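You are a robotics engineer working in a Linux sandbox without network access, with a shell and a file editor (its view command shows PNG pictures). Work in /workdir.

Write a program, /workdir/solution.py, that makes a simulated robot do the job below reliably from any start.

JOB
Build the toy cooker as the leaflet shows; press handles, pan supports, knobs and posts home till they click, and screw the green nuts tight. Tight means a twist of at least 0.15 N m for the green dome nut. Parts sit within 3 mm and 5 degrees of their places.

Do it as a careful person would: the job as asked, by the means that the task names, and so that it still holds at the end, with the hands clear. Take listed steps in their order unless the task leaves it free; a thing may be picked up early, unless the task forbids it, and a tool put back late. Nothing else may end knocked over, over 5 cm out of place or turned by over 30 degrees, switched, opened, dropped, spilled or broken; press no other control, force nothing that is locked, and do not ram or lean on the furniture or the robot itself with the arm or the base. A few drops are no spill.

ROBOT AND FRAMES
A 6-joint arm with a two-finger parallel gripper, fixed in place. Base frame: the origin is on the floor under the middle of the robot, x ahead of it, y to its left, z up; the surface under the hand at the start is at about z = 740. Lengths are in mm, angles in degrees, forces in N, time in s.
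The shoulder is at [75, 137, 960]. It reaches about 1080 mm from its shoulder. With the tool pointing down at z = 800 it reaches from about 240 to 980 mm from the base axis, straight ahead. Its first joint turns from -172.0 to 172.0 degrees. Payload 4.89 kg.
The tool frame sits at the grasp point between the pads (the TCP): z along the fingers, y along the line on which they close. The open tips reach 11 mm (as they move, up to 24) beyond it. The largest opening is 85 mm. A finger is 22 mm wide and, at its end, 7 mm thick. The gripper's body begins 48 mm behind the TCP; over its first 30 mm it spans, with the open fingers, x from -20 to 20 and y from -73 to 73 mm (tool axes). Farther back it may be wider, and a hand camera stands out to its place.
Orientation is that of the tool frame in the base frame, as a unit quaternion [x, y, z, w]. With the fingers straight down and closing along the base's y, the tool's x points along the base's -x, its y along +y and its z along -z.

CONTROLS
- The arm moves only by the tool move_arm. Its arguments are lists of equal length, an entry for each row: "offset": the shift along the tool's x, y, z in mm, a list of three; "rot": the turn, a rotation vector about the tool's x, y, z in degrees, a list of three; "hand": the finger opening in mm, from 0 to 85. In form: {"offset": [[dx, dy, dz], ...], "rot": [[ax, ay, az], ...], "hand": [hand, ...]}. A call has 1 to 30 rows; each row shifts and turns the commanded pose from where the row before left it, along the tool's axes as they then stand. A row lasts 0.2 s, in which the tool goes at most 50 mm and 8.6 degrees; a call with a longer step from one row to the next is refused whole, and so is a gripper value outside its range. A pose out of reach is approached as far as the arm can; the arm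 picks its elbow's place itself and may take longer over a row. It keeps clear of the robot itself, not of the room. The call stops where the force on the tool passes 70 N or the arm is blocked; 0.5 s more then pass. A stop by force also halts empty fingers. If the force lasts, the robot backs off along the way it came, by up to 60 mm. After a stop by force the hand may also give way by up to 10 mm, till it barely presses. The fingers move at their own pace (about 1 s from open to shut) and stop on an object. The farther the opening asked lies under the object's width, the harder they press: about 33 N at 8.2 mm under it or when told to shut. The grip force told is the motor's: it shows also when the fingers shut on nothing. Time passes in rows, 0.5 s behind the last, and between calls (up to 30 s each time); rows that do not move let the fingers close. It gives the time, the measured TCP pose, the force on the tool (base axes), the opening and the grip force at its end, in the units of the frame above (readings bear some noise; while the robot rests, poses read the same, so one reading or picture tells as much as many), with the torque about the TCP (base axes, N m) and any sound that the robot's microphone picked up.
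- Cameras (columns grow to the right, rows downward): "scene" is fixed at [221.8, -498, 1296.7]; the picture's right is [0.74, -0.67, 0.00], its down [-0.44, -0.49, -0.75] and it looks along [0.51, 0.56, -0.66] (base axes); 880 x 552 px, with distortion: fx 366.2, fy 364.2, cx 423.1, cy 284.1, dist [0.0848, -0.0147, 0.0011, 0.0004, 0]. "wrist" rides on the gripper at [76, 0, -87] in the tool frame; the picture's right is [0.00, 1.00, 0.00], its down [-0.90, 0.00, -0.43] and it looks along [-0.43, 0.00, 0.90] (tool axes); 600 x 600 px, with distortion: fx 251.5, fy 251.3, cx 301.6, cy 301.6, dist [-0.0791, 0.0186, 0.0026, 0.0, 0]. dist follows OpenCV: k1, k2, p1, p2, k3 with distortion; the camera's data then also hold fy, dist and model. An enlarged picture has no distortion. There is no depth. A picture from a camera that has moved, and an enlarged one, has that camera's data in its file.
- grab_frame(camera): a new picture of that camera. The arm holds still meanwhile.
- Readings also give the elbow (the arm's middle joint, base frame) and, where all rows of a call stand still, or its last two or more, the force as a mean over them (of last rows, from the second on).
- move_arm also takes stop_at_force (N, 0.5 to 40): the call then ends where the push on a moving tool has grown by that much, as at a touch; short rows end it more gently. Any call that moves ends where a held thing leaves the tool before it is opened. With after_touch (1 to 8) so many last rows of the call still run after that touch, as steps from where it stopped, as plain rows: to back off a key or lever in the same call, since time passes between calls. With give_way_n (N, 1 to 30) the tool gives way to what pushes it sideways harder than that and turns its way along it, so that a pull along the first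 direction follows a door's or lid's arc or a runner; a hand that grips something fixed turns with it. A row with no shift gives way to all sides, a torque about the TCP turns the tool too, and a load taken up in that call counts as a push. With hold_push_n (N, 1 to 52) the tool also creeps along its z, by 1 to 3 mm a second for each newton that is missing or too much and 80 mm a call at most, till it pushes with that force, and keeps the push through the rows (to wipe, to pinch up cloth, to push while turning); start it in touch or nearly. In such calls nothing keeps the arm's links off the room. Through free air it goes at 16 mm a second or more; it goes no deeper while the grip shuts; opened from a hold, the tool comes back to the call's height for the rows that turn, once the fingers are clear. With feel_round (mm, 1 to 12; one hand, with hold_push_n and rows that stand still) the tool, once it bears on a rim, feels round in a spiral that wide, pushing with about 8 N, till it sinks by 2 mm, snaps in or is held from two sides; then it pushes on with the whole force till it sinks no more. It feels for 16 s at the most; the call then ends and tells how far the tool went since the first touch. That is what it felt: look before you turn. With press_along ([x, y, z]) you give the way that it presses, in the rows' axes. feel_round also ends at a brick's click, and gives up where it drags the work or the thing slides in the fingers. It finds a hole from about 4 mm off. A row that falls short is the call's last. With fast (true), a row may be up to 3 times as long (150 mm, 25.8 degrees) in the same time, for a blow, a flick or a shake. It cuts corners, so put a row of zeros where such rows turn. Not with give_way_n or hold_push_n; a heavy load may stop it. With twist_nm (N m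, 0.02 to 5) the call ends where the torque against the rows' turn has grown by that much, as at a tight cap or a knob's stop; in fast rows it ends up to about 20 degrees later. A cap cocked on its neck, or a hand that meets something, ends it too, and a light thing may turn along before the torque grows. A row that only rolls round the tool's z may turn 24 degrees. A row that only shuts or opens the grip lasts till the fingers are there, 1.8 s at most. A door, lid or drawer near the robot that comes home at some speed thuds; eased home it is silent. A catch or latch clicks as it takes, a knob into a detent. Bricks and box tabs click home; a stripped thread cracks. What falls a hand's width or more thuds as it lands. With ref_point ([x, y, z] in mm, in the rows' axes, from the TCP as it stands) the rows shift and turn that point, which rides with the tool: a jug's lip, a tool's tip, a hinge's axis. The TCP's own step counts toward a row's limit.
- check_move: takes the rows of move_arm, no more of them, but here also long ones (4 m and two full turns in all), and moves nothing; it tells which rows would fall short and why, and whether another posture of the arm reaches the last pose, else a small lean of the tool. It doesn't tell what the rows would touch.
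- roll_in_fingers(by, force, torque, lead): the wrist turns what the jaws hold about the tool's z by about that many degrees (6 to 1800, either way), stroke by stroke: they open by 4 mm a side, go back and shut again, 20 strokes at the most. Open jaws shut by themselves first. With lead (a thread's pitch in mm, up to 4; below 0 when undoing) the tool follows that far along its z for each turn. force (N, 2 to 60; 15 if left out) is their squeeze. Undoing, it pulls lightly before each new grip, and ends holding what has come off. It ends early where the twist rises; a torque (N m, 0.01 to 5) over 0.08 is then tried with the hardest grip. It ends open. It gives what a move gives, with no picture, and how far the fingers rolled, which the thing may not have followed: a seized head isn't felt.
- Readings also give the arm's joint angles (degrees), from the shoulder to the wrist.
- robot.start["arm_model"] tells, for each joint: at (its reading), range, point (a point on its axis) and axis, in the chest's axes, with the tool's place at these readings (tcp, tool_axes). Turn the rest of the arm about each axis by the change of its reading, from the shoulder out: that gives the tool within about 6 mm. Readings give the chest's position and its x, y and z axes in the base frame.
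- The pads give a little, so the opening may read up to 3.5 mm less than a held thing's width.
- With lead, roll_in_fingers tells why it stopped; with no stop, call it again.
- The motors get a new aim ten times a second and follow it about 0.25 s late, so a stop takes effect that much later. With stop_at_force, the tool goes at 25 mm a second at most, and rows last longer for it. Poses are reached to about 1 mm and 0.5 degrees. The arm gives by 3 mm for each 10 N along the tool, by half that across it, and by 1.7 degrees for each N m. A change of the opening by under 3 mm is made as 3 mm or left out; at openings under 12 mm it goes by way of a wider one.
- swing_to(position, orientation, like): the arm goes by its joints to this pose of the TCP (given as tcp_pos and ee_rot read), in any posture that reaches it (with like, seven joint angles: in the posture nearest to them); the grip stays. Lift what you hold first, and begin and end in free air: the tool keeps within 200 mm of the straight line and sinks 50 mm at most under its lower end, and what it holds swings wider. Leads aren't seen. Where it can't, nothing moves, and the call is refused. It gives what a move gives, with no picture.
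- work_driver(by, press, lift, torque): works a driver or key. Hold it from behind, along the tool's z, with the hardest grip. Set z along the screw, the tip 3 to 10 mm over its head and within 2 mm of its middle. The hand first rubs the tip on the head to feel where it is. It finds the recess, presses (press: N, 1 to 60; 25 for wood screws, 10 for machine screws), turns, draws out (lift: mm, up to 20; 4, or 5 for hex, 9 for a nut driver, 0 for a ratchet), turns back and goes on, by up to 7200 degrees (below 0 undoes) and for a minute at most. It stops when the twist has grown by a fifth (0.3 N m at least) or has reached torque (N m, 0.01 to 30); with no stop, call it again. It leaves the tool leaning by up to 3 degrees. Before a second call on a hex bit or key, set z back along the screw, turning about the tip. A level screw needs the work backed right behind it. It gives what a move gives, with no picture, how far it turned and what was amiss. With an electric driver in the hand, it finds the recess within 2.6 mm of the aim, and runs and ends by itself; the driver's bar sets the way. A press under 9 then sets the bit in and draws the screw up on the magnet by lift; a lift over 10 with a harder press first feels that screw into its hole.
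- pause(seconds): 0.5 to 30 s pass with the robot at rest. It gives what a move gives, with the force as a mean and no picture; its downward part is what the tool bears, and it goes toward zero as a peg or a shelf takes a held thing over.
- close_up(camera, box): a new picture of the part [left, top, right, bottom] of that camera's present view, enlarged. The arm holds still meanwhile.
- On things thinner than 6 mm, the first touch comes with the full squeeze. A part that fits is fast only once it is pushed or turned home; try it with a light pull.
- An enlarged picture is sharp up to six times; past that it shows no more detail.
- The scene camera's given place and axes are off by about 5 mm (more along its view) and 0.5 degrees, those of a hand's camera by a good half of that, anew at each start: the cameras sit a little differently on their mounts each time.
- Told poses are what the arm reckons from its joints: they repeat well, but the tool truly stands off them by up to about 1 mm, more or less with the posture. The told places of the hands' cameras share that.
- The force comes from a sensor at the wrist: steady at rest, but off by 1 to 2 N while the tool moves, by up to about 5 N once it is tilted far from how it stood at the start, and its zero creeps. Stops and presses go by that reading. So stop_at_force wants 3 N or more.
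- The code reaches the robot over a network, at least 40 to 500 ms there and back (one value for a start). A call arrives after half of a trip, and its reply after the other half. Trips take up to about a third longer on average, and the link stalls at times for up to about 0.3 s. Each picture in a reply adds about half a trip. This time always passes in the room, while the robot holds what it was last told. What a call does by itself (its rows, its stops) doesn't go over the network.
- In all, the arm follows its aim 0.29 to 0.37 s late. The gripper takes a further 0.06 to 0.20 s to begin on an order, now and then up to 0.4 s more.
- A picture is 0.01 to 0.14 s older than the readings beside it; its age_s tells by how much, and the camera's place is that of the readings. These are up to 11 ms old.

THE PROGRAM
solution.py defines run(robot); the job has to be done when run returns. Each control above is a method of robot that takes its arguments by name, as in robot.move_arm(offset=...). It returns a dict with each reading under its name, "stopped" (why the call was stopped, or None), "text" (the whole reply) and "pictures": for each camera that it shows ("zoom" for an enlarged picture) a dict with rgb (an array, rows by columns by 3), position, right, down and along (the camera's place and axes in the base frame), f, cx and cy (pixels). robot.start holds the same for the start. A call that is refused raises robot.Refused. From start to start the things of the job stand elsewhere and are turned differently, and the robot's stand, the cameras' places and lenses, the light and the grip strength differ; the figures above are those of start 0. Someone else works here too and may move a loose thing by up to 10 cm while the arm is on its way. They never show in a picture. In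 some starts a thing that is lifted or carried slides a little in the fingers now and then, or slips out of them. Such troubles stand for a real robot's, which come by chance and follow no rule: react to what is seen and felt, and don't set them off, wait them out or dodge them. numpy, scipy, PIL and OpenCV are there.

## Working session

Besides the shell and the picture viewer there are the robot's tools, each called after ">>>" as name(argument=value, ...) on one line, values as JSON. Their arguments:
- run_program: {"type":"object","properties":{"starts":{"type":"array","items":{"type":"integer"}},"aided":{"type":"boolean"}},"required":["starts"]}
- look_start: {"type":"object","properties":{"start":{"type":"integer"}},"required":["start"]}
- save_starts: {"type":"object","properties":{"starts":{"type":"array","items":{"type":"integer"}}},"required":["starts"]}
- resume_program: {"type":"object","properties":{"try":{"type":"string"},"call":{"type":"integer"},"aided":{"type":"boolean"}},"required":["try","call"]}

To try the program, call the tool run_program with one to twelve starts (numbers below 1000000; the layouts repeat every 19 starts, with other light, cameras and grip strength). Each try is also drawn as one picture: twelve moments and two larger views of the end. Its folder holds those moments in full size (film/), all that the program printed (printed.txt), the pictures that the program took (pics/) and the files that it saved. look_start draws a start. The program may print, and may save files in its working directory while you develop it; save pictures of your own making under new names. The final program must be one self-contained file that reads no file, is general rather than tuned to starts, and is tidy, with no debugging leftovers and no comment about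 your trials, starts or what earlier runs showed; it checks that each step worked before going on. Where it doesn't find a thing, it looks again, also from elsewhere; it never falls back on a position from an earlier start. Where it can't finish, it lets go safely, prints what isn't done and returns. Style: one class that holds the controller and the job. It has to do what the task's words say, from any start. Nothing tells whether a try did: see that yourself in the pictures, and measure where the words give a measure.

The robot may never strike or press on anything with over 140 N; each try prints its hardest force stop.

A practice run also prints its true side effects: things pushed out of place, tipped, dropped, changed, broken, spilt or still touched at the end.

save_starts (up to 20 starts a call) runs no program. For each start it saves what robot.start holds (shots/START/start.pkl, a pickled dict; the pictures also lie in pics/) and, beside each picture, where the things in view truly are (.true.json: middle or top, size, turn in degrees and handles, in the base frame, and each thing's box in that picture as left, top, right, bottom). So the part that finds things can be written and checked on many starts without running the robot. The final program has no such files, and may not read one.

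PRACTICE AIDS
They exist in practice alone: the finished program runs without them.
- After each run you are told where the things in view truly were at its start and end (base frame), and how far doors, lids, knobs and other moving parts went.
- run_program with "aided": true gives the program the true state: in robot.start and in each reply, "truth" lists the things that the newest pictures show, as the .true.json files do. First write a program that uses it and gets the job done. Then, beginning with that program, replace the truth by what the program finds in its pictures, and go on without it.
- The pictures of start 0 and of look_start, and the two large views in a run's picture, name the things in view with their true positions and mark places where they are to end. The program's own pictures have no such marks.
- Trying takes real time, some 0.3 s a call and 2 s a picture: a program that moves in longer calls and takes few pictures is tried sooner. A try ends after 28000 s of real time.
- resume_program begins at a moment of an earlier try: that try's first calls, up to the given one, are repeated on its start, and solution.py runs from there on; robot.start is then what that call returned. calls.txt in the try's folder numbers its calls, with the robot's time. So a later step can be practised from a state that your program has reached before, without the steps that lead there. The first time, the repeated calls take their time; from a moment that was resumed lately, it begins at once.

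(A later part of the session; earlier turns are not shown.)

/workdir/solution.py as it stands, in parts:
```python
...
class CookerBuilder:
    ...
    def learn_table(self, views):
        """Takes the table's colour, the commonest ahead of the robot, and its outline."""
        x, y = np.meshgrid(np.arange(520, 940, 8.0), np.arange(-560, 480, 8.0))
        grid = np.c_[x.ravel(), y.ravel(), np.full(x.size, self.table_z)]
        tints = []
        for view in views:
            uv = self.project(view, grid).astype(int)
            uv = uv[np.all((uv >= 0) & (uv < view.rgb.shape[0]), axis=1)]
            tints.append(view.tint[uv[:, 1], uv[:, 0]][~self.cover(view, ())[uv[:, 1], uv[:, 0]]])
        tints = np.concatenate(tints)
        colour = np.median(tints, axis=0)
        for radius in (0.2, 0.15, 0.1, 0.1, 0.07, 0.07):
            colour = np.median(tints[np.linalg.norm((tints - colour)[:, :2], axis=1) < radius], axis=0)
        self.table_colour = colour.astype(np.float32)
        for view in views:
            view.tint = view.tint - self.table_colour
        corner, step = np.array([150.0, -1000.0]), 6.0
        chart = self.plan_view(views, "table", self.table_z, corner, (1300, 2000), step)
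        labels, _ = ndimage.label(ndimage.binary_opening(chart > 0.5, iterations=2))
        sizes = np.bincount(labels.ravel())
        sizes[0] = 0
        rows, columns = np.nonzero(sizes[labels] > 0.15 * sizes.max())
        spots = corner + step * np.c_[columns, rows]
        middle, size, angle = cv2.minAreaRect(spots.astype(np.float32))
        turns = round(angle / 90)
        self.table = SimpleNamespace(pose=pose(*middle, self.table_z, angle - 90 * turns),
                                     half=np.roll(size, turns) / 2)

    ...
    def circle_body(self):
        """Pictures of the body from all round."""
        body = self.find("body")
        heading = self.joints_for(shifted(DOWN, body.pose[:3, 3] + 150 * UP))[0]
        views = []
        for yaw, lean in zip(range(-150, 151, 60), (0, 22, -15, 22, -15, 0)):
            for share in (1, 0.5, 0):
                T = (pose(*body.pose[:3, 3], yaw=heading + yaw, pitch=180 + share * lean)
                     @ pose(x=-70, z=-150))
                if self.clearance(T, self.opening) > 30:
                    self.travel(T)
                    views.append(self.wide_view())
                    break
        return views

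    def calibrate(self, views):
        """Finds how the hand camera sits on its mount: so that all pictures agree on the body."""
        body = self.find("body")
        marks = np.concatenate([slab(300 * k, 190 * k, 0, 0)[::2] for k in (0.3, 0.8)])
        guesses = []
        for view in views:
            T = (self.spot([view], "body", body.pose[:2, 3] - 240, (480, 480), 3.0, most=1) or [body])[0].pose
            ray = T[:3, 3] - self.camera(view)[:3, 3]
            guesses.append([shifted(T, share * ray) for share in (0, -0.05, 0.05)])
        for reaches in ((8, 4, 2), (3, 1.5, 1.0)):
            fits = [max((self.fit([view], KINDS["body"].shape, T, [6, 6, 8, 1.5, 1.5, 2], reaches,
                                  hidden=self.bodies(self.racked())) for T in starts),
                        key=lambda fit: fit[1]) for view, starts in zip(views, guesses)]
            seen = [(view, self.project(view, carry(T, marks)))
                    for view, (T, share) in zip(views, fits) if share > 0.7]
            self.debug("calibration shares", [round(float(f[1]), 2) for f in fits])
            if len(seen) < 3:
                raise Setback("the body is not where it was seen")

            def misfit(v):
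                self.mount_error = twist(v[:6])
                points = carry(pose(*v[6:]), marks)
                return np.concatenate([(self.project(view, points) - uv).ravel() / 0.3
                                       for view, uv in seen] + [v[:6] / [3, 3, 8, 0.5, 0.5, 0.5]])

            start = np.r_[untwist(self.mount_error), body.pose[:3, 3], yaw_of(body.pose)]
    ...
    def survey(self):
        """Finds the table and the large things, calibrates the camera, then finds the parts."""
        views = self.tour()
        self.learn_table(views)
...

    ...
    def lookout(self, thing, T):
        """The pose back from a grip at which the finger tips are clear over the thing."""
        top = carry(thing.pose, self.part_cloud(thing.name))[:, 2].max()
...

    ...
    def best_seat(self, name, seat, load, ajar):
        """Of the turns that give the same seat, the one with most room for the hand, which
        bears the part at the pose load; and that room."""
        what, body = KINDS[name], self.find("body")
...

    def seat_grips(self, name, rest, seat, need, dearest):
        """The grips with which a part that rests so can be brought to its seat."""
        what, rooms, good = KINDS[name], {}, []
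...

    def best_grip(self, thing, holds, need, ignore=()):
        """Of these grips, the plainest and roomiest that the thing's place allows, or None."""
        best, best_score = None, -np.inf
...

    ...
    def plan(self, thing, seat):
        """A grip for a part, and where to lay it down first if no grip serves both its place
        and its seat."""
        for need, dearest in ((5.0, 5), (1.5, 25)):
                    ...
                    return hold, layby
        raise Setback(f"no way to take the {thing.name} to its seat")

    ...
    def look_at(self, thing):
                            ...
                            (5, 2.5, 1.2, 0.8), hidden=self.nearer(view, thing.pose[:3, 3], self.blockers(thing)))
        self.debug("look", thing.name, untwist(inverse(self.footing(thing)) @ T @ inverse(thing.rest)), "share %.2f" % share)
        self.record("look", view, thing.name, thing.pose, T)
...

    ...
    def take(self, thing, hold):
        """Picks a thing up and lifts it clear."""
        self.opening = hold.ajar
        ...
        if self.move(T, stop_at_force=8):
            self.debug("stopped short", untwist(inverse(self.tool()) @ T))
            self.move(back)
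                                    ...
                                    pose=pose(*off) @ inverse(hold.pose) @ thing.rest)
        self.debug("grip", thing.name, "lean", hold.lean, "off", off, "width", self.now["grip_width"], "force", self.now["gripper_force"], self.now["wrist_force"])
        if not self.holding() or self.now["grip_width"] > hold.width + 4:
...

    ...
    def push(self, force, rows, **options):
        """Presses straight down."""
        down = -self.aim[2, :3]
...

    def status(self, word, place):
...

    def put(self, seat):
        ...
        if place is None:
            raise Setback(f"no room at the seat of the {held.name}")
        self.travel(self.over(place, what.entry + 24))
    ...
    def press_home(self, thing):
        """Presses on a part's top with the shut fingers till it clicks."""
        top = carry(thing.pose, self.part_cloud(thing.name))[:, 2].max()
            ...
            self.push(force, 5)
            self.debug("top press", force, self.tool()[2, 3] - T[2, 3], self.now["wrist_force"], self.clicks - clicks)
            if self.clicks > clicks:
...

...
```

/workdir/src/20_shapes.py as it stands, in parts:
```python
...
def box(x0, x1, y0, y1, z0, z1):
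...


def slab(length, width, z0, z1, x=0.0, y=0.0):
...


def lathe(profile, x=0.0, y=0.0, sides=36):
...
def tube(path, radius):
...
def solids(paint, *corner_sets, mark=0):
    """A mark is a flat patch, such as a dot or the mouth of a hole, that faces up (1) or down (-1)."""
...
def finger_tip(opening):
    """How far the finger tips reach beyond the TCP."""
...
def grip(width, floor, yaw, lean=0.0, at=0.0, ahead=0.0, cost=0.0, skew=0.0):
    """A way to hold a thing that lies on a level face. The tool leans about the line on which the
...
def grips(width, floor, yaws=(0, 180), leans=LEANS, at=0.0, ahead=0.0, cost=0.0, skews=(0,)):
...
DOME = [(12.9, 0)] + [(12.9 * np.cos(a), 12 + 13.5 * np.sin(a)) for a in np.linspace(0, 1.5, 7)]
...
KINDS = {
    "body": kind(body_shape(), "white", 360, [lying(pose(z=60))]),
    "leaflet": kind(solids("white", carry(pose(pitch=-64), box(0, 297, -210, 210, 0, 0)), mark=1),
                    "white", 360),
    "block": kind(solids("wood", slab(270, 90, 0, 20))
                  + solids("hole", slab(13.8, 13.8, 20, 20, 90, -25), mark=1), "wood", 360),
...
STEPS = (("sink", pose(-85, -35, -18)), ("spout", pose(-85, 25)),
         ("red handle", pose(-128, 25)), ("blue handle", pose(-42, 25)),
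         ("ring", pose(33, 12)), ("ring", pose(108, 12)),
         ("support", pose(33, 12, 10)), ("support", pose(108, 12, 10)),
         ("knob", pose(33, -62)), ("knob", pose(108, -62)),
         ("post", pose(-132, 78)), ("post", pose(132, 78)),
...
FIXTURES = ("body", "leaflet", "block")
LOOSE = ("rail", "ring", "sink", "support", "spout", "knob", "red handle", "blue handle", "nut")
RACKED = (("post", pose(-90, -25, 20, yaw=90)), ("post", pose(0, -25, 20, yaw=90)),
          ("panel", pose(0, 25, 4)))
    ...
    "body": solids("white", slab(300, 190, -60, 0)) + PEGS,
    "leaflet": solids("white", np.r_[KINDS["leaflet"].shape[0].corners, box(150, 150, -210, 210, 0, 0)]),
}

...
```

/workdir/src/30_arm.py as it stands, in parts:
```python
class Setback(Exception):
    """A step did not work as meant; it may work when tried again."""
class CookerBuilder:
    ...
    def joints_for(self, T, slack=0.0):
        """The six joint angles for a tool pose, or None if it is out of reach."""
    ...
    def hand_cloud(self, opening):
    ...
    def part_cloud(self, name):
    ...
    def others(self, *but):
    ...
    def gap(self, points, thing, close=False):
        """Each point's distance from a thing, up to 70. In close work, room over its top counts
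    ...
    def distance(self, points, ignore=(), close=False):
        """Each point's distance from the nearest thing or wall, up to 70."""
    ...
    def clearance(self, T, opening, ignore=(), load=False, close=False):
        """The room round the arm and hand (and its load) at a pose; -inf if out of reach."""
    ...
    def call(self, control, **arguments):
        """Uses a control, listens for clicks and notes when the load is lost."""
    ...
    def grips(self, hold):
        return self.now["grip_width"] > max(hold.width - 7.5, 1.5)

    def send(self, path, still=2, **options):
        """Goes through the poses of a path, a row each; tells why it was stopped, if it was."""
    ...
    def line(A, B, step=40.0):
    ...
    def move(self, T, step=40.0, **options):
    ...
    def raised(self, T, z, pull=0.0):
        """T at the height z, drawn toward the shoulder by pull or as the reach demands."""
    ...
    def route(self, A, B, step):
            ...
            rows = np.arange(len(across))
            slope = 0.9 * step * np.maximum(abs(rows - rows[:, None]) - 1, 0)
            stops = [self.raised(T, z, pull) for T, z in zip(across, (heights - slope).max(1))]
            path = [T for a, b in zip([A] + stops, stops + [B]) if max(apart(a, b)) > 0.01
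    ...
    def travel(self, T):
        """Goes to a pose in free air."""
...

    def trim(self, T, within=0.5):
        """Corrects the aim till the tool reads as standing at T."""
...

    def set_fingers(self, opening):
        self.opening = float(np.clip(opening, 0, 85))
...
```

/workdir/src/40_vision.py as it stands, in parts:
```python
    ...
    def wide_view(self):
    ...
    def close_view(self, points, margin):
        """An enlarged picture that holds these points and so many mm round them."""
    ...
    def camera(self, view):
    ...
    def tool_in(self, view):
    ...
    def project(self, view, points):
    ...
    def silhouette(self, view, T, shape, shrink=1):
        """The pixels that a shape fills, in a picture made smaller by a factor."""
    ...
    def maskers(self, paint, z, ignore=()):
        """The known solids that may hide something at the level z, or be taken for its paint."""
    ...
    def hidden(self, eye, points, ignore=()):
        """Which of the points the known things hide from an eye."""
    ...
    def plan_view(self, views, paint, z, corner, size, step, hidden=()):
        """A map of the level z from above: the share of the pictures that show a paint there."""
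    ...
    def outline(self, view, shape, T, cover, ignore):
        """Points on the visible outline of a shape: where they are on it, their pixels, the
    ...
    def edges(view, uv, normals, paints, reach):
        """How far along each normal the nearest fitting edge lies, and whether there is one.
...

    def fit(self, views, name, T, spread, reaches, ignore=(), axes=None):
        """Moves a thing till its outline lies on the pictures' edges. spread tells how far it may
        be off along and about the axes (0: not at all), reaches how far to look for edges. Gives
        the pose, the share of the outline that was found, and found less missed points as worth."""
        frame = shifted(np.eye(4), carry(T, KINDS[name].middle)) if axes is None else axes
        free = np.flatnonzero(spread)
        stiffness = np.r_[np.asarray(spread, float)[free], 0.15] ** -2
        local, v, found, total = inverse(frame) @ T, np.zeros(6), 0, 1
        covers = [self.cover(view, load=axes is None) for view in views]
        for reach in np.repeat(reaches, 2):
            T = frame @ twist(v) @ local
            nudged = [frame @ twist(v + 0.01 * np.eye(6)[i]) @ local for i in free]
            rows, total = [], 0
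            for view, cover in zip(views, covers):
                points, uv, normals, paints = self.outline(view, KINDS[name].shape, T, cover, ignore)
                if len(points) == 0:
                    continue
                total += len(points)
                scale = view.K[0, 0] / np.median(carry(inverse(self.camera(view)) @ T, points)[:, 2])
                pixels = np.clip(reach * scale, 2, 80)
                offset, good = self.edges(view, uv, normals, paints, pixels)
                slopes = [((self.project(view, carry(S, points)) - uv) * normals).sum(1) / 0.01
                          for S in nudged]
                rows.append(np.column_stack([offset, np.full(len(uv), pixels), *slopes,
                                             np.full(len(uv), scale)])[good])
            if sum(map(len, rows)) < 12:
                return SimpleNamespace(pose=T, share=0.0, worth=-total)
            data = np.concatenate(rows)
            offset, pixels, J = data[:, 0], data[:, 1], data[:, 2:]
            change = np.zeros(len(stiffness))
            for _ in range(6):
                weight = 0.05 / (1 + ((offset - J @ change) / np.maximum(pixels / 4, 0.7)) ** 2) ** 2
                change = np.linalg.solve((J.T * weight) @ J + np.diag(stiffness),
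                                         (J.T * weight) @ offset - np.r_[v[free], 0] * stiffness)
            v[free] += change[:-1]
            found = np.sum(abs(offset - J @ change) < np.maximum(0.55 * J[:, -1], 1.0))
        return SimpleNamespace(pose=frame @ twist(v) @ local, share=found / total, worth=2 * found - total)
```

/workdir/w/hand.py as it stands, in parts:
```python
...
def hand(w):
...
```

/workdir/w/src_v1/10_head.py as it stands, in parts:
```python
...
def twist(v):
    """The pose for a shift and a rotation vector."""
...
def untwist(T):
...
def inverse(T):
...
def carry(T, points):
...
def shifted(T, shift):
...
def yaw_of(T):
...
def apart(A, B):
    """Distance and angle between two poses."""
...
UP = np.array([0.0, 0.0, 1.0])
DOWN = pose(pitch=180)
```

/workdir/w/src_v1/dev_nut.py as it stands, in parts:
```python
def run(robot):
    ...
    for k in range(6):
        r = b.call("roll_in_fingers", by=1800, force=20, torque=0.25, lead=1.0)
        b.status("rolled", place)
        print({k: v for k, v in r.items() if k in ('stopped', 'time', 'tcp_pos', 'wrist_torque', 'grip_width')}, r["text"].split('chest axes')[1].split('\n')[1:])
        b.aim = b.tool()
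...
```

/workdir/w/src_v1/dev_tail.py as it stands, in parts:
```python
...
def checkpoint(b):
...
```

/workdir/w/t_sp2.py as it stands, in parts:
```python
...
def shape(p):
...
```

```bash
cd /workdir && python3 - <<'EOF'
import re
p='src/40_vision.py'; s=open(p).read()
i=s.index('    def fit(self')
s=s[:i]+'''    def fit(self, views, name, T, spread, reaches, ignore=(), axes=None):
        """Moves a thing till its outline lies on the pictures' edges. spread tells how far it may
        be off along and about the axes (0: not at all), reaches how far to look for edges. Gives
        the pose, the share of the outline that was found (in the level direction where it is
        least), and found less missed points as worth."""
        frame = shifted(np.eye(4), carry(T, KINDS[name].middle)) if axes is None else axes
        free = np.flatnonzero(spread)
        stiffness = np.r_[np.asarray(spread, float)[free], 0.15] ** -2
        local, v = inverse(frame) @ T, np.zeros(6)
        covers = [self.cover(view, load=axes is None) for view in views]
        for reach in np.repeat(reaches, 2):
            T = frame @ twist(v) @ local
            nudged = [frame @ twist(v + 0.01 * np.eye(6)[i]) @ local for i in free]
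            rows = [np.zeros((0, len(free) + 4))]
            for view, cover in zip(views, covers):
                points, uv, normals, paints = self.outline(view, KINDS[name].shape, T, cover, ignore)
                if len(points):
                    scale = view.K[0, 0] / np.median(carry(inverse(self.camera(view)) @ T, points)[:, 2])
                    pixels = np.clip(reach * scale, 2, 80)
                    offset, good = self.edges(view, uv, normals, paints, pixels)
                    slopes = [((self.project(view, carry(S, points)) - uv) * normals).sum(1) / 0.01
                              for S in nudged]
                    rows.append(np.column_stack([good, offset, np.full(len(uv), pixels), *slopes,
                                                 np.full(len(uv), scale)]))
            data = np.concatenate(rows)
            good, offset, pixels, J = data[:, 0] > 0, data[:, 1], data[:, 2], data[:, 3:]
            if good.sum() < 12:
                return SimpleNamespace(pose=T, share=0.0, worth=-len(good))
            change = np.zeros(len(stiffness))
            for _ in range(6):
                weight = 0.05 * good / (1 + ((offset - J @ change) / np.maximum(pixels / 4, 0.7)) ** 2) ** 2
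                change = np.linalg.solve((J.T * weight) @ J + np.diag(stiffness),
                                         (J.T * weight) @ offset - np.r_[v[free], 0] * stiffness)
            v[free] += change[:-1]
        found = good & (abs(offset - J @ change) < np.maximum(0.55 * J[:, -1], 1.0))
        sway = J[:, :2] / J[:, -1:]
        shares = np.linalg.eigvals(np.linalg.solve(sway.T @ sway + 0.3 * np.eye(2), sway[found].T @ sway[found]))
        return SimpleNamespace(pose=frame @ twist(v) @ local, share=float(shares.real.min()),
                               worth=int(2 * found.sum() - len(found)))
'''
open(p,'w').write(s)

p='src/20_shapes.py'; s=open(p).read()
s=s.replace('''    "leaflet": solids("white", np.r_[KINDS["leaflet"].shape[0].corners, box(150, 150, -210, 210, 0, 0)]),
''','''    "leaflet": solids("white", np.r_[KINDS["leaflet"].corners, box(150, 150, -210, 210, 0, 0)]),
    "sink": solids("steel", slab(73, 52, 0, 3), *[slab(5, 58, 0, 32, x=x) for x in (-39.5, 39.5)],
                   *[slab(84, 4, 0, 32, y=y) for y in (-27, 27)]),
''')
open(p,'w').write(s)

p='src/30_arm.py'; s=open(p).read()
s=s.replace('''            slope = 0.9 * step * np.maximum(abs(rows - rows[:, None]) - 1, 0)
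''','''            slope = 0.9 * step * np.maximum(abs(rows - rows[:, None]) - (3 if far else 1), 0)
''')
i=s.index('    def trim(self'); j=s.index('    def set_fingers')
s=s[:i]+'''    def trim(self, T, within=0.5, lever=30.0):
        """Corrects the aim till the tool, and what lies a lever's length from it, reads as being
        where the pose T has it."""
        for _ in range(7):
            miss = untwist(shifted(self.tool(), -T[:3, 3]) @ inverse(shifted(T, -T[:3, 3])))
            swing = lever * np.radians(abs(miss[5]))
            if np.linalg.norm(miss[:3] * [1, 1, 0.3]) + swing / 2 < within and max(abs(miss[3:])) < within:
                break
            error = untwist(inverse(self.tool()) @ T)
            self.move(self.aim @ twist(error * (1.0 if np.linalg.norm(error[:3]) > 1.5 else 0.6)))

'''+s[j:]
open(p,'w').write(s)
EOF
cat > src/50_survey.py <<'EOF'

    # ----------------------------------------------------------------- what is known of the room

    def find(self, name):
        return next((thing for thing in self.things if thing.name == name), None)

    @staticmethod
    def thing(name, T, host=None, seat=None):
        """A thing at a pose, with the way in which it rests there. It moves with its host. If it
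        is in its seat, fast tells whether it is known to be home."""
        what = KINDS[name]
        poses = T @ what.twins
        level = poses[:, 2, :3] @ np.array([rest.pose[2, :3] for rest in what.rests]).T
        twin, rest = np.unravel_index(level.round(6).argmax(), level.shape)
        return SimpleNamespace(name=name, pose=poses[twin], rest=what.rests[rest], host=host,
                               seat=seat, fast=False, examined=False)

    @staticmethod
    def footing(thing):
        """The frame under a thing in which its grips are given."""
        return thing.pose @ inverse(thing.rest.pose)

    def riders(self, host):
        return [thing for thing in self.things if thing.host is host]

    def shift(self, thing, T):
        """Notes a new pose for a thing, and with it for those that it bears."""
        for rider in self.riders(thing):
            rider.pose = T @ inverse(thing.pose) @ rider.pose
        thing.pose = T

    def missing(self, name):
        return KINDS[name].count - sum(thing.name == name for thing in self.things)

    def on_table(self, points, margin):
        return np.all(abs(carry(inverse(self.table.pose), points)[..., :2])
                      < self.table.half - margin, axis=-1)

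    def table_region(self):
        corners = carry(self.table.pose, slab(*(2 * self.table.half + 60), 0, 0))[:, :2]
        return corners.min(0), np.ptp(corners, axis=0)

    # ----------------------------------------------------------------------------------- survey

    def tour(self):
        """Pictures of the whole table from two rows of places high over it, other ones each time."""
        shift = (0, 45, -45)[self.tours % 3]
        self.tours += 1
        self.opening, views = 85.0, []
        for x, y, lean in ((540, -400, 0), (540, -30, 0), (540, 340, 0),
                           (770, 330, 15), (770, -30, 10), (770, -400, 15)):
            self.travel(pose(x - abs(shift), y + shift, self.table_z + 330, pitch=-lean) @ DOWN)
            views.append(self.wide_view())
        return views

    def learn_table(self, views):
        """Takes the table's colour, the commonest ahead of the robot, and its outline."""
        x, y = np.meshgrid(np.arange(520, 940, 8.0), np.arange(-560, 480, 8.0))
        grid = np.c_[x.ravel(), y.ravel(), np.full(x.size, self.table_z)]
        tints = []
        for view in views:
            uv = self.project(view, grid).astype(int)
            uv = uv[np.all((uv >= 0) & (uv < view.rgb.shape[0]), axis=1)]
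            tints.append(view.tint[uv[:, 1], uv[:, 0]][~self.cover(view)[uv[:, 1], uv[:, 0]]])
        tints = np.concatenate(tints)
        colour = np.median(tints, axis=0)
        for radius in (0.2, 0.15, 0.1, 0.1, 0.07, 0.07):
            colour = np.median(tints[np.linalg.norm((tints - colour)[:, :2], axis=1) < radius], axis=0)
        self.table_colour = self.table_colour + colour.astype(np.float32)
        for view in views:
            view.tint = view.tint - colour.astype(np.float32)
        corner, step = np.array([150.0, -1000.0]), 6.0
        chart = self.plan_view(views, "table", self.table_z, corner, (1300, 2000), step)
        labels, _ = ndimage.label(ndimage.binary_opening(chart > 0.5, iterations=2))
        sizes = np.bincount(labels.ravel(), minlength=2)
        sizes[0] = 0
        if sizes.max() < 2000:
            raise Setback("the table is not in sight")
        rows, columns = np.nonzero(sizes[labels] > 0.15 * sizes.max())
        spots = corner + step * np.c_[columns, rows]
        middle, size, angle = cv2.minAreaRect(spots.astype(np.float32))
        turns = round(angle / 90)
        self.table = SimpleNamespace(pose=pose(*middle, self.table_z, angle - 90 * turns),
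                                     half=np.roll(size, turns) / 2)

    def settle(self, thing, views, T):
        """Fits a thing that is level, and taken to be near T, to the pictures. What it bears
        counts toward the fit's worth."""
        self.shift(thing, T)
        fit = self.fit(views, thing.name, T, [8, 8, 0, 0, 0, 8], (8, 4, 2), [thing])
        self.shift(thing, fit.pose)
        for rider in self.riders(thing):
            fit.worth += self.fit(views, rider.name, rider.pose, [1, 1, 0, 0, 0, 0], (2,), [rider]).worth
        return fit

    def locate(self, fixture, views, known=True):
        """Takes anew where the body, the leaflet or the rack stands."""
        name = fixture.name
        region = (fixture.pose[:2, 3] - 330, (660, 660)) if known else None
        spots = self.spot(views, name, [fixture.rest], 2, region=region,
                          ignore=[fixture, *self.riders(fixture)])
        starts = [fixture.pose] * known + [T @ pose(yaw=yaw) for score, T in spots if score > 0.8 * spots[0][0]
                                           for yaw in ((0,) if name == "leaflet" else (0, 180))]
        before = fixture.pose
        fits = [self.settle(fixture, views, T) for T in starts]
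        self.debug("locate", name, [round(s, 2) for s, _ in spots], [(f.pose[:2, 3].round(1).tolist(), round(yaw_of(f.pose), 1), round(f.share, 2), f.worth) for f in fits])
        best = max(fits, key=lambda fit: fit.worth, default=None)
        seen = best is not None and (best.share > 0.25 or name == "leaflet")
        self.shift(fixture, best.pose if seen else before)
        return seen

    def chart_fixtures(self, views):
        self.things = []
        for name in FIXTURES:
            fixture = self.thing(name, np.eye(4))
            self.things.append(fixture)
            if name == "block":
                self.things += [self.thing(part, place, fixture) for part, place in RACKED]
            if not self.locate(fixture, views, known=False):
                raise Setback(f"the {name} is not in sight")

    def chart_parts(self, views):
        """Adds the loose parts that lie on the table in their usual ways."""
        for name in LOOSE:
            rests = KINDS[name].rests[:2 if name == "spout" else 1]
            spots = self.spot(views, name, rests, KINDS[name].count + 2)
            found = []
            for score, T in spots:
                if score > max(0.4, 0.6 * spots[0][0]):
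                    thing = self.thing(name, T)
                    found.append((score + self.settle(thing, views, thing.pose).share, thing))
            found.sort(key=lambda pair: -pair[0])
            self.debug(name, [round(s, 2) for s, _ in spots], [(t.pose[:2, 3].round().tolist(), round(yaw_of(t.pose)), round(m, 2)) for m, t in found])
            self.things += [thing for merit, thing in found[:KINDS[name].count] if merit > 0.75]

    def circle_body(self):
        """Pictures of the body from all round."""
        body = self.find("body")
        heading = self.joints_for(self.raised(shifted(DOWN, body.pose[:3, 3]), body.pose[2, 3] + 150))[0]
        views = []
        for yaw, lean in zip(range(-150, 151, 60), (0, 22, -15, 22, -15, 0)):
            for share in (1, 0.5, 0):
                T = (pose(*body.pose[:3, 3], yaw=heading + yaw, pitch=180 + share * lean)
                     @ pose(x=-70, z=-150))
                if self.clearance(T, self.opening) > 30:
                    self.travel(T)
                    views.append(self.wide_view())
                    break
        return views

    def calibrate(self, views):
        """Finds how the hand camera sits on its mount: so that all pictures agree on the body."""
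        body = self.find("body")
        marks = np.concatenate([slab(300 * k, 190 * k, 0, 0)[::2] for k in (0.3, 0.8)])
        guesses = []
        for view in views:
            spots = self.spot([view], "body", [body.rest], 1, region=(body.pose[:2, 3] - 240, (480, 480)),
                              ignore=[body])
            T = spots[0][1] if spots else body.pose
            ray = T[:3, 3] - self.camera(view)[:3, 3]
            guesses.append([shifted(T, share * ray) for share in (0, -0.05, 0.05)])
        for reaches in ((8, 4, 2), (3, 1.5, 1.0)):
            fits = [max((self.fit([view], "body", T, [6, 6, 8, 1.5, 1.5, 2], reaches, [body]) for T in starts),
                        key=lambda fit: fit.share) for view, starts in zip(views, guesses)]
            seen = [(view, self.project(view, carry(fit.pose, marks)))
                    for view, fit in zip(views, fits) if fit.share > 0.6]
            self.debug("calibration shares", [round(f.share, 2) for f in fits])
            if len(seen) < 4:
                raise Setback("the body is not where it was seen")

            def misfit(v):
                self.mount_error = twist(v[:6])
                points = carry(pose(*v[6:]), marks)
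                return np.concatenate([(self.project(view, points) - uv).ravel() / 0.3
                                       for view, uv in seen] + [v[:6] / [3, 3, 8, 0.5, 0.5, 0.5]])

            start = np.r_[untwist(self.mount_error), body.pose[:3, 3], yaw_of(body.pose)]
            answer = least_squares(misfit, start, loss="soft_l1", f_scale=2.0).x
            scatter = 0.3 * np.std(misfit(answer)[:-6])
            self.debug("mount", answer.round(2), "rms px", round(scatter, 2))
            if scatter > 1.5:
                raise Setback("the pictures of the body disagree")
            body.pose = pose(*answer[6:])
            guesses = [[body.pose]] * len(views)
        self.table_z = body.pose[2, 3] - body.rest.pose[2, 3]

    def survey(self):
        """Finds the table and the large things, calibrates the camera, then finds the parts."""
        self.mount_error = np.eye(4)
        views = self.tour()
        self.learn_table(views)
        self.chart_fixtures(views)
        self.calibrate(self.circle_body())
        body = self.find("body").pose
        self.chart_fixtures(views)
        moved = apart(body, self.find("body").pose)[0] > 5
        self.find("body").pose = body
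        self.chart_parts(views)
        self.surveyed, self.unsure = True, moved or any(map(self.missing, KINDS))

    # ------------------------------------------------------------- looking for what has strayed

    def shows(self, views, thing):
        """Whether the pictures show a thing's paint where it is thought to be."""
        what, painted, filled = KINDS[thing.name], 0, 1e-6
        for view in views:
            inside = self.silhouette(view, thing.pose, [s for s in what.shape if s.paint == what.paint]) > 0
            inside &= ~self.cover(view, self.maskers(None, self.table_z + 40, [thing]))
            painted, filled = painted + self.painted(view, what.paint)[inside].sum(), filled + inside.sum()
        self.debug("shows", thing.name, round(painted / filled, 2), round(filled))
        return painted > 0.55 * filled

    def look_round(self, point, span):
        """Enlarged pictures, from sides far apart, of what lies round a point."""
        poses = [pose(*point, yaw=yaw, pitch=lean) @ DOWN @ pose(yaw=roll) @ pose(x=-15, z=-95 - 0.45 * span)
                 for lean, yaws in ((0, 1), (18, 8), (36, 8)) for yaw in range(0, 360, 360 // yaws)
                 for roll in range(0, 360, 60)]
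        poses = [T for T in poses if self.clearance(T, self.opening) > 25]
        eyes = np.array([carry(T, self.mount[:3, 3]) for T in poses]).reshape(-1, 3)
        ways = (eyes - point) / np.linalg.norm(eyes - point, axis=1, keepdims=True)
        ball = point + 0.25 * span * np.r_[lathe([(1, 0)], sides=6), [UP]]
        merit = (np.array([-self.hidden(eye, ball).mean() for eye in eyes]) - (ways[:, 2] < 0.72)
                 - np.array([abs(self.joints_for(T)[5]) for T in poses]) / 900)
        novelty, views = 2 * ways[:, 2], []
        for _ in range(min(4, len(poses))):
            best = np.argmax(merit + novelty)
            novelty = np.minimum(novelty, np.linalg.norm(ways - ways[best], axis=1))
            self.travel(poses[best])
            views.append(self.close_view([point], 0.6 * span + 22))
        return views

    def likely_poses(self, views, name, T):
        """The poses in which a thing would best fill the patches of its paint round the pose T."""
        what, shrink = KINDS[name], 5
        own = [s for s in what.shape if s.paint == what.paint]
        centre = self.cloud(own).mean(0)
        point, patches, rays = carry(T, centre), [], []
        for view in views:
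            z = carry(T, what.corners)[:, 2].min() + 8 if what.paint == "wood" else np.inf
            free = ~self.cover(view, self.maskers(what.paint, z))[::shrink, ::shrink]
            labels, _ = ndimage.label(self.painted(view, what.paint)[::shrink, ::shrink] & free)
            near = self.silhouette(view, pose(*point), solids(None, *tube([0 * UP] * 2, what.span / 2 + 8)), shrink)
            sizes = np.bincount(labels[near > 0], minlength=2)[1:]
            if sizes.max() > 40:
                patch = np.isin(labels, 1 + np.flatnonzero(sizes > 0.25 * sizes.max()))
                pixel = np.r_[shrink * np.argwhere(patch).mean(0)[::-1], 1]
                way = self.camera(view)[:3, :3] @ np.linalg.solve(view.K, pixel)
                rays.append((np.eye(3) - np.outer(way, way) / (way @ way), self.camera(view)[:3, 3]))
                patches.append((view, patch, free))
        if len(rays) < 2:
            return []
        point = np.linalg.solve(sum(P for P, _ in rays) + 1e-3 * np.eye(3),
                                sum(P @ eye for P, eye in rays) + 1e-3 * point)

        def overlap(S):
            fills = [(self.silhouette(view, S, own, shrink) > 0) & free for view, _, free in patches]
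            return sum((fill & patch).sum() / (fill | patch).sum() for fill, (_, patch, _) in zip(fills, patches))

        def best(turns, most):
            poses = [shifted(S, point - carry(S, centre)) for S in turns]
            return sorted(poses, key=overlap, reverse=True)[:most]

        tumbled = [twist(np.r_[0, 0, 0, v]) for v in Rotation.random(240, random_state=0).as_rotvec(degrees=True)]
        return (best(tumbled, 3) + [S for rest in what.rests
                                    for S in best([pose(yaw=yaw) @ rest.pose for yaw in range(0, 360, 10)], 2)])

    def slots(self, name):
        """The free places that are meant for a kind of thing: (host, place) pairs."""
        return [(host, place) for host, places in ((self.find("body"), STEPS), (self.find("block"), RACKED))
                for part, place in places if part == name
                and not any(t.seat is place or t.name == name and self.slip(t, host.pose @ place)[0] < 10
                            for t in self.things)]

    @staticmethod
    def slip(thing, T):
        """How far a thing is off a pose: sideways, upward and in angle."""
        poses = inverse(T) @ thing.pose @ KINDS[thing.name].twins
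        off = poses[np.trace(poses, axis1=1, axis2=2).argmax()]
        return np.linalg.norm(off[:2, 3]), off[2, 3], apart(np.eye(4), off)[1]

    def examine(self, name, T):
        """Looks closely for a thing near the pose T, however it lies, and notes it if it is there."""
        what = KINDS[name]
        views = self.look_round(carry(T, what.middle), what.span)
        slots = [(host, place) for host, place in self.slots(name) if apart(host.pose @ place, T)[0] < 80]
        starts = [T] + [host.pose @ place for host, place in slots] + self.likely_poses(views, name, T)
        fits = [self.fit(views, name, S, [5, 5, 5, 12, 12, 12], (6, 3, 1.5)) for S in starts]
        self.debug("examine", name, [(round(f.share, 2), f.worth, round(float(f.pose[2, 2]), 2)) for f in fits])
        best = max(fits, key=lambda fit: fit.worth)
        best = self.fit(views, name, best.pose, [2, 2, 2, 4, 4, 4], (2, 1))
        self.record("examine", views, name, T, best.pose)
        if best.share < 0.35:
            return False
        thing = self.thing(name, best.pose)
        base = self.footing(thing)
        for z in (self.table_z, self.find("body").pose[2, 3]):
            if base[2, 2] > 0.99 and abs(base[2, 3] - z) < 3:
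                thing.pose = pose(*base[:2, 3], z, yaw_of(base)) @ thing.rest.pose
        cloud = carry(thing.pose, self.part_cloud(name))
        for host in (self.find("body"), self.find("block")):
            if cloud[:, 2].min() > self.table_z + 3 and self.gap(cloud, host).min() < 15:
                thing.host = host
        for host, place in slots:
            aside, height, angle = self.slip(thing, host.pose @ place)
            if host.name == "body" and aside < 2.5 and angle < 5 and height < (7 if name == "nut" else 3):
                thing.host, thing.seat = host, place
        thing.examined = True
        self.debug("found", name, thing.pose[:3, 3], "rest", [r is thing.rest for r in what.rests].index(True), "tilt", np.degrees(np.arccos(min(base[2, 2], 1))).round(1), "z", round(base[2, 3] - self.table_z, 1), "share", round(best.share, 2), thing.host and thing.host.name, thing.seat is not None)
        self.things.append(thing)
        return True

    def seek(self, name, views):
        """Examines the places where the pictures show something like a thing that is missing,
        and the one where it was last."""
        what, body = KINDS[name], self.find("body")
        spots = self.spot(views, name, what.rests, 3)
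        spots += [(score, T) for score, T in
                  self.spot(views, name, what.rests, 2, body.pose[2, 3] - self.table_z,
                            (body.pose[:2, 3] - 220, (440, 440))) if self.gap(T[None, :3, 3], body)[0] < 25]
        if self.lost and self.lost.name == name:
            spots.append((0.5, self.lost.pose))
        spots += [(0.2, host.pose @ place) for host, place in self.slots(name) if what.paint == "wood"]
        spots.sort(key=lambda pair: -pair[0])
        self.debug("seek", name, [(round(s, 2), T[:3, 3].round().tolist()) for s, T in spots])
        return any(self.examine(name, T) for _, T in spots[:4])

    def take_stock(self):
        """Looks whether everything is where it is thought to be, and seeks what is not."""
        views = self.tour()
        for name in FIXTURES:
            if not self.locate(self.find(name), views) and name == "body":
                raise Setback("the body is not in sight")
        self.things = [t for t in self.things if t.name in FIXTURES or t.host or t.name == "panel"
                       or self.shows(views, t)]
        for name in KINDS:
            while self.missing(name) and self.seek(name, views):
                pass
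        self.lost, self.unsure = None, False
EOF
cat > src/60_plan.py <<'EOF'

    # --------------------------------------------------------------------------------- planning

    def lookout(self, thing, T):
        """The pose back from a grip at which the finger tips are clear over the thing."""
        top = carry(thing.pose, self.part_cloud(thing.name))[:, 2].max()
        return T @ pose(z=-max(55, (top + 40 - T[2, 3]) / max(-T[2, 2], 0.4)))

    def room_along(self, poses, opening, ignore=()):
        room = np.inf
        for T in poses:
            if room > 0:
                room = min(room, self.clearance(T, opening, ignore, close=True))
        return room

    def room_to_take(self, thing, hold, ignore=()):
        T = self.footing(thing) @ hold.approach
        room = self.room_along((T, self.lookout(thing, T), shifted(T, 30 * UP)), hold.ajar, [thing, *ignore])
        if room > 0 and hold.skew:
            own = self.gap(carry(T, self.hand_cloud(hold.ajar)), thing).min()
            room = room if own > 3 else min(room, own)
        return room

    def best_seat(self, name, seat, load, ajar):
        """Of the turns that give the same seat, the one with most room for the hand, which
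        bears the part at the pose load; and that room."""
        what, body = KINDS[name], self.find("body")
        best, best_room, best_score = None, -np.inf, -np.inf
        for yaw in range(0, 360, what.turn or 15):
            place = seat @ pose(yaw=yaw)
            T = body.pose @ place @ inverse(load)
            room = self.room_along((T, shifted(T, (what.entry + 25) * UP), T @ pose(z=-40)), ajar)
            if room > 0:
                score = min(room, 15) - abs(self.joints_for(T)[5]) / 60
                if score > best_score:
                    best, best_room, best_score = place, room, score
        return best, best_room

    def seat_grips(self, name, rest, seat, need, dearest):
        """The grips with which a part that rests so can be brought to its seat."""
        rooms, good = {}, []
        for hold in () if rest.tips else rest.holds:
            if hold.cost > dearest or hold.skew or (name == "nut" and hold.lean):
                continue
            key = (hold.width, hold.lean, hold.cost if KINDS[name].turn < 180 else id(hold))
            if key not in rooms:
                rooms[key] = self.best_seat(name, seat, inverse(hold.pose) @ rest.pose, hold.ajar)[1]
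            if rooms[key] >= need:
                good.append(hold)
        return good

    def best_grip(self, thing, holds, need, ignore=()):
        """Of these grips, the plainest and roomiest that the thing's place allows, or None."""
        best, best_score = None, -np.inf
        for hold in sorted(holds, key=lambda h: h.cost):
            if 6 - hold.cost <= best_score:
                break
            room = self.room_to_take(thing, hold, ignore)
            if room >= need:
                roll = self.joints_for(self.footing(thing) @ hold.approach)[5]
                score = min(room, 24) / 4 - hold.cost - abs(roll) / 200
                if score > best_score:
                    best, best_score = hold, score
        return best

    def layby(self, thing, hold, tip, serving):
        """A pose on the free table into which a grip can lay a thing, turned over if tip is set,
        and in which it can be taken in one of the grips that serving gives for its new rest."""
        load = inverse(hold.pose) @ thing.rest.pose
        turned = hold.pose @ pose(pitch=-90 * np.sign(hold.lean) * tip) @ load
        laid = self.thing(thing.name, turned)
        stance, holds = inverse(self.footing(laid)) @ turned, serving(laid.rest)
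        x, y = np.meshgrid(np.arange(350, 900, 25.0), np.arange(-700, 700, 25.0))
        spots = np.c_[x.ravel(), y.ravel(), np.full(x.size, self.table_z + 5)]
        reach = np.linalg.norm((spots - self.shoulder)[:, :2], axis=1)
        spots = spots[self.on_table(spots, 70) & (reach > 420) & (reach < 830)]
        worth = self.distance(spots, [thing]) - np.linalg.norm(spots - thing.pose[:3, 3], axis=1) / 30
        yaws = yaw_of(self.footing(thing)) + hold.skew + np.array(sorted(range(-180, 180, 20), key=abs))
        for _ in range(16 if holds else 0):
            spot = spots[worth.argmax()]
            worth[np.linalg.norm(spots - spot, axis=1) < 70] = -np.inf
            for yaw in yaws:
                T = pose(*spot[:2], self.table_z, yaw) @ stance
                cloud, tool = carry(T, self.part_cloud(thing.name)), T @ inverse(load)
                if (self.on_table(cloud, 30).all() and self.distance(cloud, [thing]).min() > 20
                        and self.room_along((tool, tool @ pose(z=-60), shifted(tool, 30 * UP)),
                                            hold.ajar, [thing]) > 10
                        and self.best_grip(self.thing(thing.name, T), holds, 12, [thing])):
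                    return T
        return None

    def plan(self, thing, seat):
        """A grip for a part, and where to lay it down first if no grip serves both its place
        and its seat."""
        standing = thing.name in ("post", "panel") and thing.rest is KINDS[thing.name].rests[0]
        for need, dearest in ((5.0, 5), (1.5, 25)):
            def serving(rest):
                return rest.tips or self.seat_grips(thing.name, rest, seat, need / 2, dearest)

            hold = self.best_grip(thing, serving(thing.rest), need)
            if hold and not thing.rest.tips:
                return hold, None
            layby = self.layby(thing, hold, True, serving) if hold else None
            if layby is None and not standing:
                hold = self.best_grip(thing, thing.rest.holds, need)
                layby = self.layby(thing, hold, False, serving) if hold else None
            if layby is not None:
                return hold, layby
        raise Setback(f"no way to take the {thing.name} to its seat")
EOF
cat > src/70_hands.py <<'EOF'

    # ---------------------------------------------------------------------------------- looking

    def look_at(self, thing):
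        """Takes a thing's place anew from close by. If it is not there, it is given up for lost."""
        view = self.close_view(carry(thing.pose, self.part_cloud(thing.name)), 14)
        fit = self.fit([view], thing.name, thing.pose, [4, 4, 0, 0, 0, 5], (5, 2.5, 1.2, 0.8), [thing])
        self.debug("look", thing.name, untwist(inverse(self.footing(thing)) @ fit.pose @ inverse(thing.rest.pose)), "share %.2f" % fit.share)
        self.record("look", [view], thing.name, thing.pose, fit.pose)
        if fit.share > 0.35:
            thing.pose = fit.pose
        elif not thing.examined:
            self.give_up(thing, "is not where it was")
        thing.examined = False

    def give_up(self, thing, why):
        self.things, self.lost = self.others(thing), thing
        raise Setback(f"the {thing.name} {why}")

    def look_at_load(self):
        """Takes anew how the load lies in the fingers: about as it was or, if it slid, far off."""
        held = self.held
        view = self.close_view(carry(self.tool() @ held.pose, self.part_cloud(held.name)), 10)
        tool = self.tool_in(view)
        pads = tool @ pose(z=finger_tip(held.hold.width) - 6)
        spread = [1.5, 1, 1, 3, 3, 3] if held.name == "spout" else [1.5, 1, 1, 0.7, 1.5, 1.5]
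        fit = self.fit([view], held.name, tool @ held.pose, spread, (3, 1.5, 0.7), axes=pads)
        loose = self.fit([view], held.name, tool @ held.pose, np.maximum(spread, [6, 1, 6, 0, 10, 0]),
                         (9, 5, 2.5, 1.2, 0.7), axes=pads)
        self.debug("load", held.name, *[(untwist(inverse(pads) @ f.pose @ inverse(tool @ held.pose) @ pads), round(f.share, 2), f.worth) for f in (fit, loose)])
        if loose.share > fit.share + 0.08 and loose.worth > fit.worth:
            fit = loose
        self.record("load", [view], held.name, tool @ held.pose, fit.pose)
        if fit.share > 0.25:
            held.pose = inverse(tool) @ fit.pose

    def look_at_body(self):
        """Takes the body's place anew, as the hand's camera sees it from here; tells how much of
        its outline is where it should be."""
        body, view = self.find("body"), self.wide_view()
        fit = self.fit([view], "body", body.pose, [2, 2, 1, 0, 0, 0.7], (3, 1.5, 0.8), [body])
        self.debug("body", untwist(inverse(body.pose) @ fit.pose), "share %.2f" % fit.share)
        self.record("body", [view], "body", body.pose, fit.pose)
        if fit.share > 0.25:
            self.shift(body, fit.pose)
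        return fit.share

    def follow_body(self):
        """Finds the body again from higher up, with the load in hand."""
        body, start, views = self.find("body"), self.aim, []
        for yaw in (0, 70, -70):
            T = pose(*start[:3, 3], yaw=yaw) @ shifted(start, -start[:3, 3])
            T = self.raised(T, max(start[2, 3] + 40, body.pose[2, 3] + 150))
            if self.clearance(T, self.opening, load=True) > 10:
                self.travel(T)
                views.append(self.wide_view())
        if not self.locate(body, views or [self.wide_view()]):
            raise Setback("the body is not in sight")

    def sits(self, thing):
        """Whether a picture shows a part in its seat."""
        view = self.close_view(carry(thing.pose, self.part_cloud(thing.name)), 10)
        fit = self.fit([view], thing.name, thing.pose, [0.7, 0.7, 2, 2, 2, 2], (3, 1.5, 0.8), [thing])
        aside, height, angle = self.slip(thing, fit.pose)
        self.debug("sits", thing.name, np.array([aside, height, angle]), "share %.2f" % fit.share)
        self.record("built", [view], thing.name, thing.pose, fit.pose)
        return fit.share > 0.25 and aside < 2.5 and abs(height) < 2.5 and angle < 4

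    # --------------------------------------------------------------------------------- handling

    def take(self, thing, hold):
        """Picks a thing up and lifts it clear."""
        self.opening = hold.ajar
        self.travel(self.lookout(thing, self.footing(thing) @ hold.approach))
        self.look_at(thing)
        if self.room_to_take(thing, hold) < 0:
            raise Setback(f"no room for the fingers at the {thing.name}")
        T = self.footing(thing) @ hold.approach
        back = self.lookout(thing, T)
        self.move(back, still=1)
        if self.move(T, stop_at_force=8):
            self.debug("stopped short", untwist(inverse(self.tool()) @ T))
            self.move(back)
            self.give_up(thing, "is in the fingers' way")
        self.trim(T, within=1.2)
        off = (inverse(self.tool()) @ T)[:3, 3] * [1, 0, 1]
        self.set_fingers(hold.width - 10)
        self.debug("grip", thing.name, "lean", hold.lean, "skew", hold.skew, "off", off, "width", self.now["grip_width"], "force", self.now["gripper_force"], self.now["wrist_force"])
        if not self.grips(hold) or self.now["grip_width"] > hold.width + 4:
            self.set_fingers(hold.ajar)
            self.move(back)
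            self.give_up(thing, "did not come between the fingers as meant")
        self.things = self.others(thing)
        self.held = SimpleNamespace(name=thing.name, hold=hold, origin=thing,
                                    pose=pose(*off) @ inverse(hold.pose) @ thing.rest.pose)
        self.move(shifted(self.aim, 30 * UP), stop_at_force=25)

    def let_go(self, thing):
        """Opens the fingers on the load, which from now on is this thing."""
        held, self.held = self.held, None
        self.things.append(thing)
        self.set_fingers(held.hold.ajar)
        self.aim = self.tool()

    def leave(self, thing):
        """Draws the open hand back from a thing, then up."""
        back = self.aim @ pose(z=-40)
        up = self.raised(back, max(back[2, 3], self.lookout(thing, self.aim)[2, 3]))
        self.send(self.line(self.aim, back, 15) + self.line(back, up, 25), still=3)

    def over(self, T, height):
        """The tool's pose that holds the load so high over the pose T."""
        return shifted(T, height * UP) @ inverse(self.held.pose)

    def height(self, T):
        return (self.tool() @ self.held.pose)[2, 3] - T[2, 3]

    def push(self, force, rows, **options):
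        """Presses straight down."""
        down = -self.aim[2, :3]
        return self.send([], still=rows, hold_push_n=force, press_along=down.round(4).tolist(), **options)

    def lay_down(self, T, host=None):
        """Lays the load down at the pose T."""
        self.travel(self.over(T, 25))
        self.look_at_load()
        self.move(self.over(T, 18 if host else 12))
        if host:
            self.trim(self.over(T, 18))
        self.move(shifted(self.aim, -(self.height(T) + 4) * UP), step=2, stop_at_force=4)
        self.debug("laid", self.height(T), self.now["stopped"], self.now["wrist_force"])
        thing = self.thing(self.held.name, T, host)
        self.let_go(thing)
        self.leave(thing)

    def hover(self, seat):
        """Brings the load over its seat and looks at both; gives the pose that it is to take."""
        held = self.held
        for tries in range(3):
            place, _ = self.best_seat(held.name, seat, held.pose, held.hold.ajar)
            if place is None:
                raise Setback(f"no room at the seat of the {held.name}")
            self.travel(self.over(self.find("body").pose @ place, KINDS[held.name].entry + 24))
            self.look_at_load()
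            if self.look_at_body() > (0.25 if tries else 0.5):
                return self.find("body").pose @ place
            self.follow_body()
        raise Setback("the body is not where it was")

    def enter_small(self, T):
        """Lowers a small part into its seat, feeling round if it bears on the rim."""
        entry = KINDS[self.held.name].entry
        self.move(self.over(T, entry + 3.5), step=10)
        self.trim(self.over(T, entry + 3.5))
        self.status("above", T)
        self.move(shifted(self.aim, -(entry + 6.5) * UP), step=3, stop_at_force=4)
        self.status("down", T)
        if self.height(T) > entry - 2.5:
            self.push(8, 4)
            self.status("pushed", T)
        if entry + 2.5 > self.height(T) > entry - 2.5:
            self.push(10, 3, feel_round=3)
            self.status("felt", T)
        return self.height(T) < entry - 2.5

    def enter_long(self, T):
        """Lowers a long part into its seat. It would swing in the fingers if an end caught, so it
        is never pushed on, but lifted, looked at and tried a little to the side."""
        entry = KINDS[self.held.name].entry
        for nudge in NUDGES:
            above = shifted(T, T[:3, :2] @ nudge)
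            self.move(self.over(above, entry + 3.5), step=10)
            self.trim(self.over(above, entry + 3.5), lever=130)
            self.status("above", T)
            torque = np.array(self.now["wrist_torque"])
            self.move(shifted(self.aim, -11 * UP), step=1.5, stop_at_force=3.5)
            self.status("down", T)
            if self.height(T) < entry - 5.5 and np.linalg.norm(self.now["wrist_torque"] - torque) < 0.3:
                self.move(shifted(self.aim, -(self.height(T) + 3) * UP), step=4, stop_at_force=6)
                self.status("further", T)
                if self.height(T) < 2.5:
                    return True
            self.move(shifted(self.aim, (entry + 12 - self.height(T)) * UP), step=10)
            self.look_at_load()
        return False

    def put(self, seat):
        """Brings the load to its seat, sets it in and looks whether it sits."""
        name, what = self.held.name, KINDS[self.held.name]
        T = self.hover(seat)
        clicks = self.clicks
        entered = self.enter_long(T) if what.span > 200 else self.enter_small(T)
        if entered:
            self.push(14 if what.clicks else 4 if name == "nut" else 8, 5)
            self.status("pressed", T)
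            self.push(2, 4)
        if not entered or (self.height(T) > 3.5 and name != "nut"):
            self.move(shifted(self.aim, (what.entry + 24 - self.height(T)) * UP), step=10)
            raise Setback(f"the {name} did not go into its seat")
        thing = self.thing(name, T, self.find("body"), seat)
        self.let_go(thing)
        if name != "nut":
            self.leave(thing)
            thing.fast = not what.clicks or self.clicks > clicks
            if not self.sits(thing):
                self.give_up(thing, "does not sit as it should")

    def press_home(self, thing):
        """Presses on a part's top with the shut fingers till it clicks."""
        top = carry(thing.pose, KINDS[thing.name].corners)[:, 2].max()
        poses = [pose(*thing.pose[:2, 3], top + finger_tip(0), yaw_of(self.aim) + 180 + yaw) @ DOWN
                 for yaw in sorted(range(-180, 180, 30), key=abs)]
        T = max(poses, key=lambda T: min(self.clearance(T, 0, [thing], close=True), 10))
        self.set_fingers(0)
        self.travel(shifted(T, 14 * UP))
        self.move(shifted(T, -3 * UP), step=3, stop_at_force=6)
        clicks = self.clicks
        for force in (20, 35, 50):
            if self.clicks == clicks:
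                self.push(force, 5)
                self.debug("top press", force, self.tool()[2, 3] - T[2, 3], self.now["wrist_force"], self.clicks - clicks)
        self.push(2, 4)
        height = self.tool()[2, 3] - T[2, 3]
        self.move(shifted(self.aim, 40 * UP))
        if self.clicks == clicks and abs(height) > 2:
            self.give_up(thing, "did not click home")

    def screw(self, nut):
        """Screws a nut down on its stud till it is tight. If it binds early, it is undone a little."""
        hold = grip(2 * DOME[0][0], 6.5, 0)
        seat = self.find("body").pose @ nut.seat
        T = seat @ pose(yaw=yaw_of(self.aim) + 180 - yaw_of(seat)) @ hold.pose
        self.opening = hold.ajar
        if apart(self.aim, T)[0] > 10:
            self.travel(shifted(T, 50 * UP))
        turned = 0.0
        for _ in range(8):
            self.move(T, step=10)
            self.trim(T, within=0.7)
            self.call("roll_in_fingers", by=1800, force=20, torque=0.25, lead=1.0)
            self.aim = self.tool()
            self.debug("rolled", {k: v for k, v in self.now.items() if k in ("fingers rolled", "strokes", "stopped", "tcp_pos", "grip_width")})
            if self.now["stopped"]:
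                break
        tight = "torque asked" in (self.now["stopped"] or "")
        self.leave(nut)
        if not tight or not self.sits(nut):
            self.give_up(nut, "is not screwed home")
EOF
cat > src/80_job.py <<'EOF'

    # -------------------------------------------------------------------------------------- job

    def advance(self, name, seat):
        """Does what comes next for a part; tells whether it is now fast in its seat."""
        if not self.surveyed:
            self.survey()
        if self.unsure and not self.held:
            self.take_stock()
        thing = next((t for t in self.things if t.seat is seat), None)
        if thing is None:
            if not self.held:
                self.fetch(name, seat)
            self.put(seat)
            return False
        if name == "nut" and not thing.fast:
            self.screw(thing)
        elif KINDS[name].clicks and not thing.fast:
            self.press_home(thing)
        thing.fast = True
        return True

    def fetch(self, name, seat):
        """Gets a part into the hand, in a grip that serves for its seat."""
        for _ in range(5):
            loose = [t for t in self.things if t.name == name and t.seat is None]
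            if not loose:
                raise Setback(f"the {name} is not in sight")
            thing = loose[-1 if self.laid == name else 0]
            hold, layby = self.plan(thing, seat)
            self.take(thing, hold)
            if layby is None:
                return
            self.lay_down(layby)
        raise Setback(f"the {name} will not lie as it should")

    def recover(self, keep):
        """Gets the hand free after a setback. A load is kept, or put back where it was taken."""
        self.aim, self.unsure = self.tool(), True
        if self.held and not keep:
            origin = self.held.origin
            self.lay_down(self.held.source, origin.host)
        if not self.held:
            self.set_fingers(max(self.opening, 24))
            self.move(self.raised(self.aim, max(self.aim[2, 3], self.table_z + 200)), step=20)

    def persist(self, name, seat):
        """Keeps at a step, through setbacks; tells whether it got done."""
        setbacks = 0
        while setbacks < 8:
            try:
                if self.advance(name, seat):
                    return True
            except (Setback, self.robot.Refused) as trouble:
                setbacks += 1
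                print(f"{name}: {trouble}")
                self.debug("SETBACK", trouble)
                with contextlib.suppress(Setback, self.robot.Refused):
                    self.recover(keep=setbacks < 8 and (setbacks % 2 or name in ("post", "panel")))
        return False

    def build(self):
        for step, (name, seat) in enumerate(STEPS):
            self.debug("=====", step, name)
            if not self.persist(name, seat):
                print("Not done:", ", ".join(part for part, _ in STEPS[step:]))
                break
            self.checkpoint()
        else:
            print("The cooker is built.")
        with contextlib.suppress(Setback, self.robot.Refused):
            self.travel(pose(540, -30, self.table_z + 330) @ DOWN)
EOF
```

```text
(no output)
```

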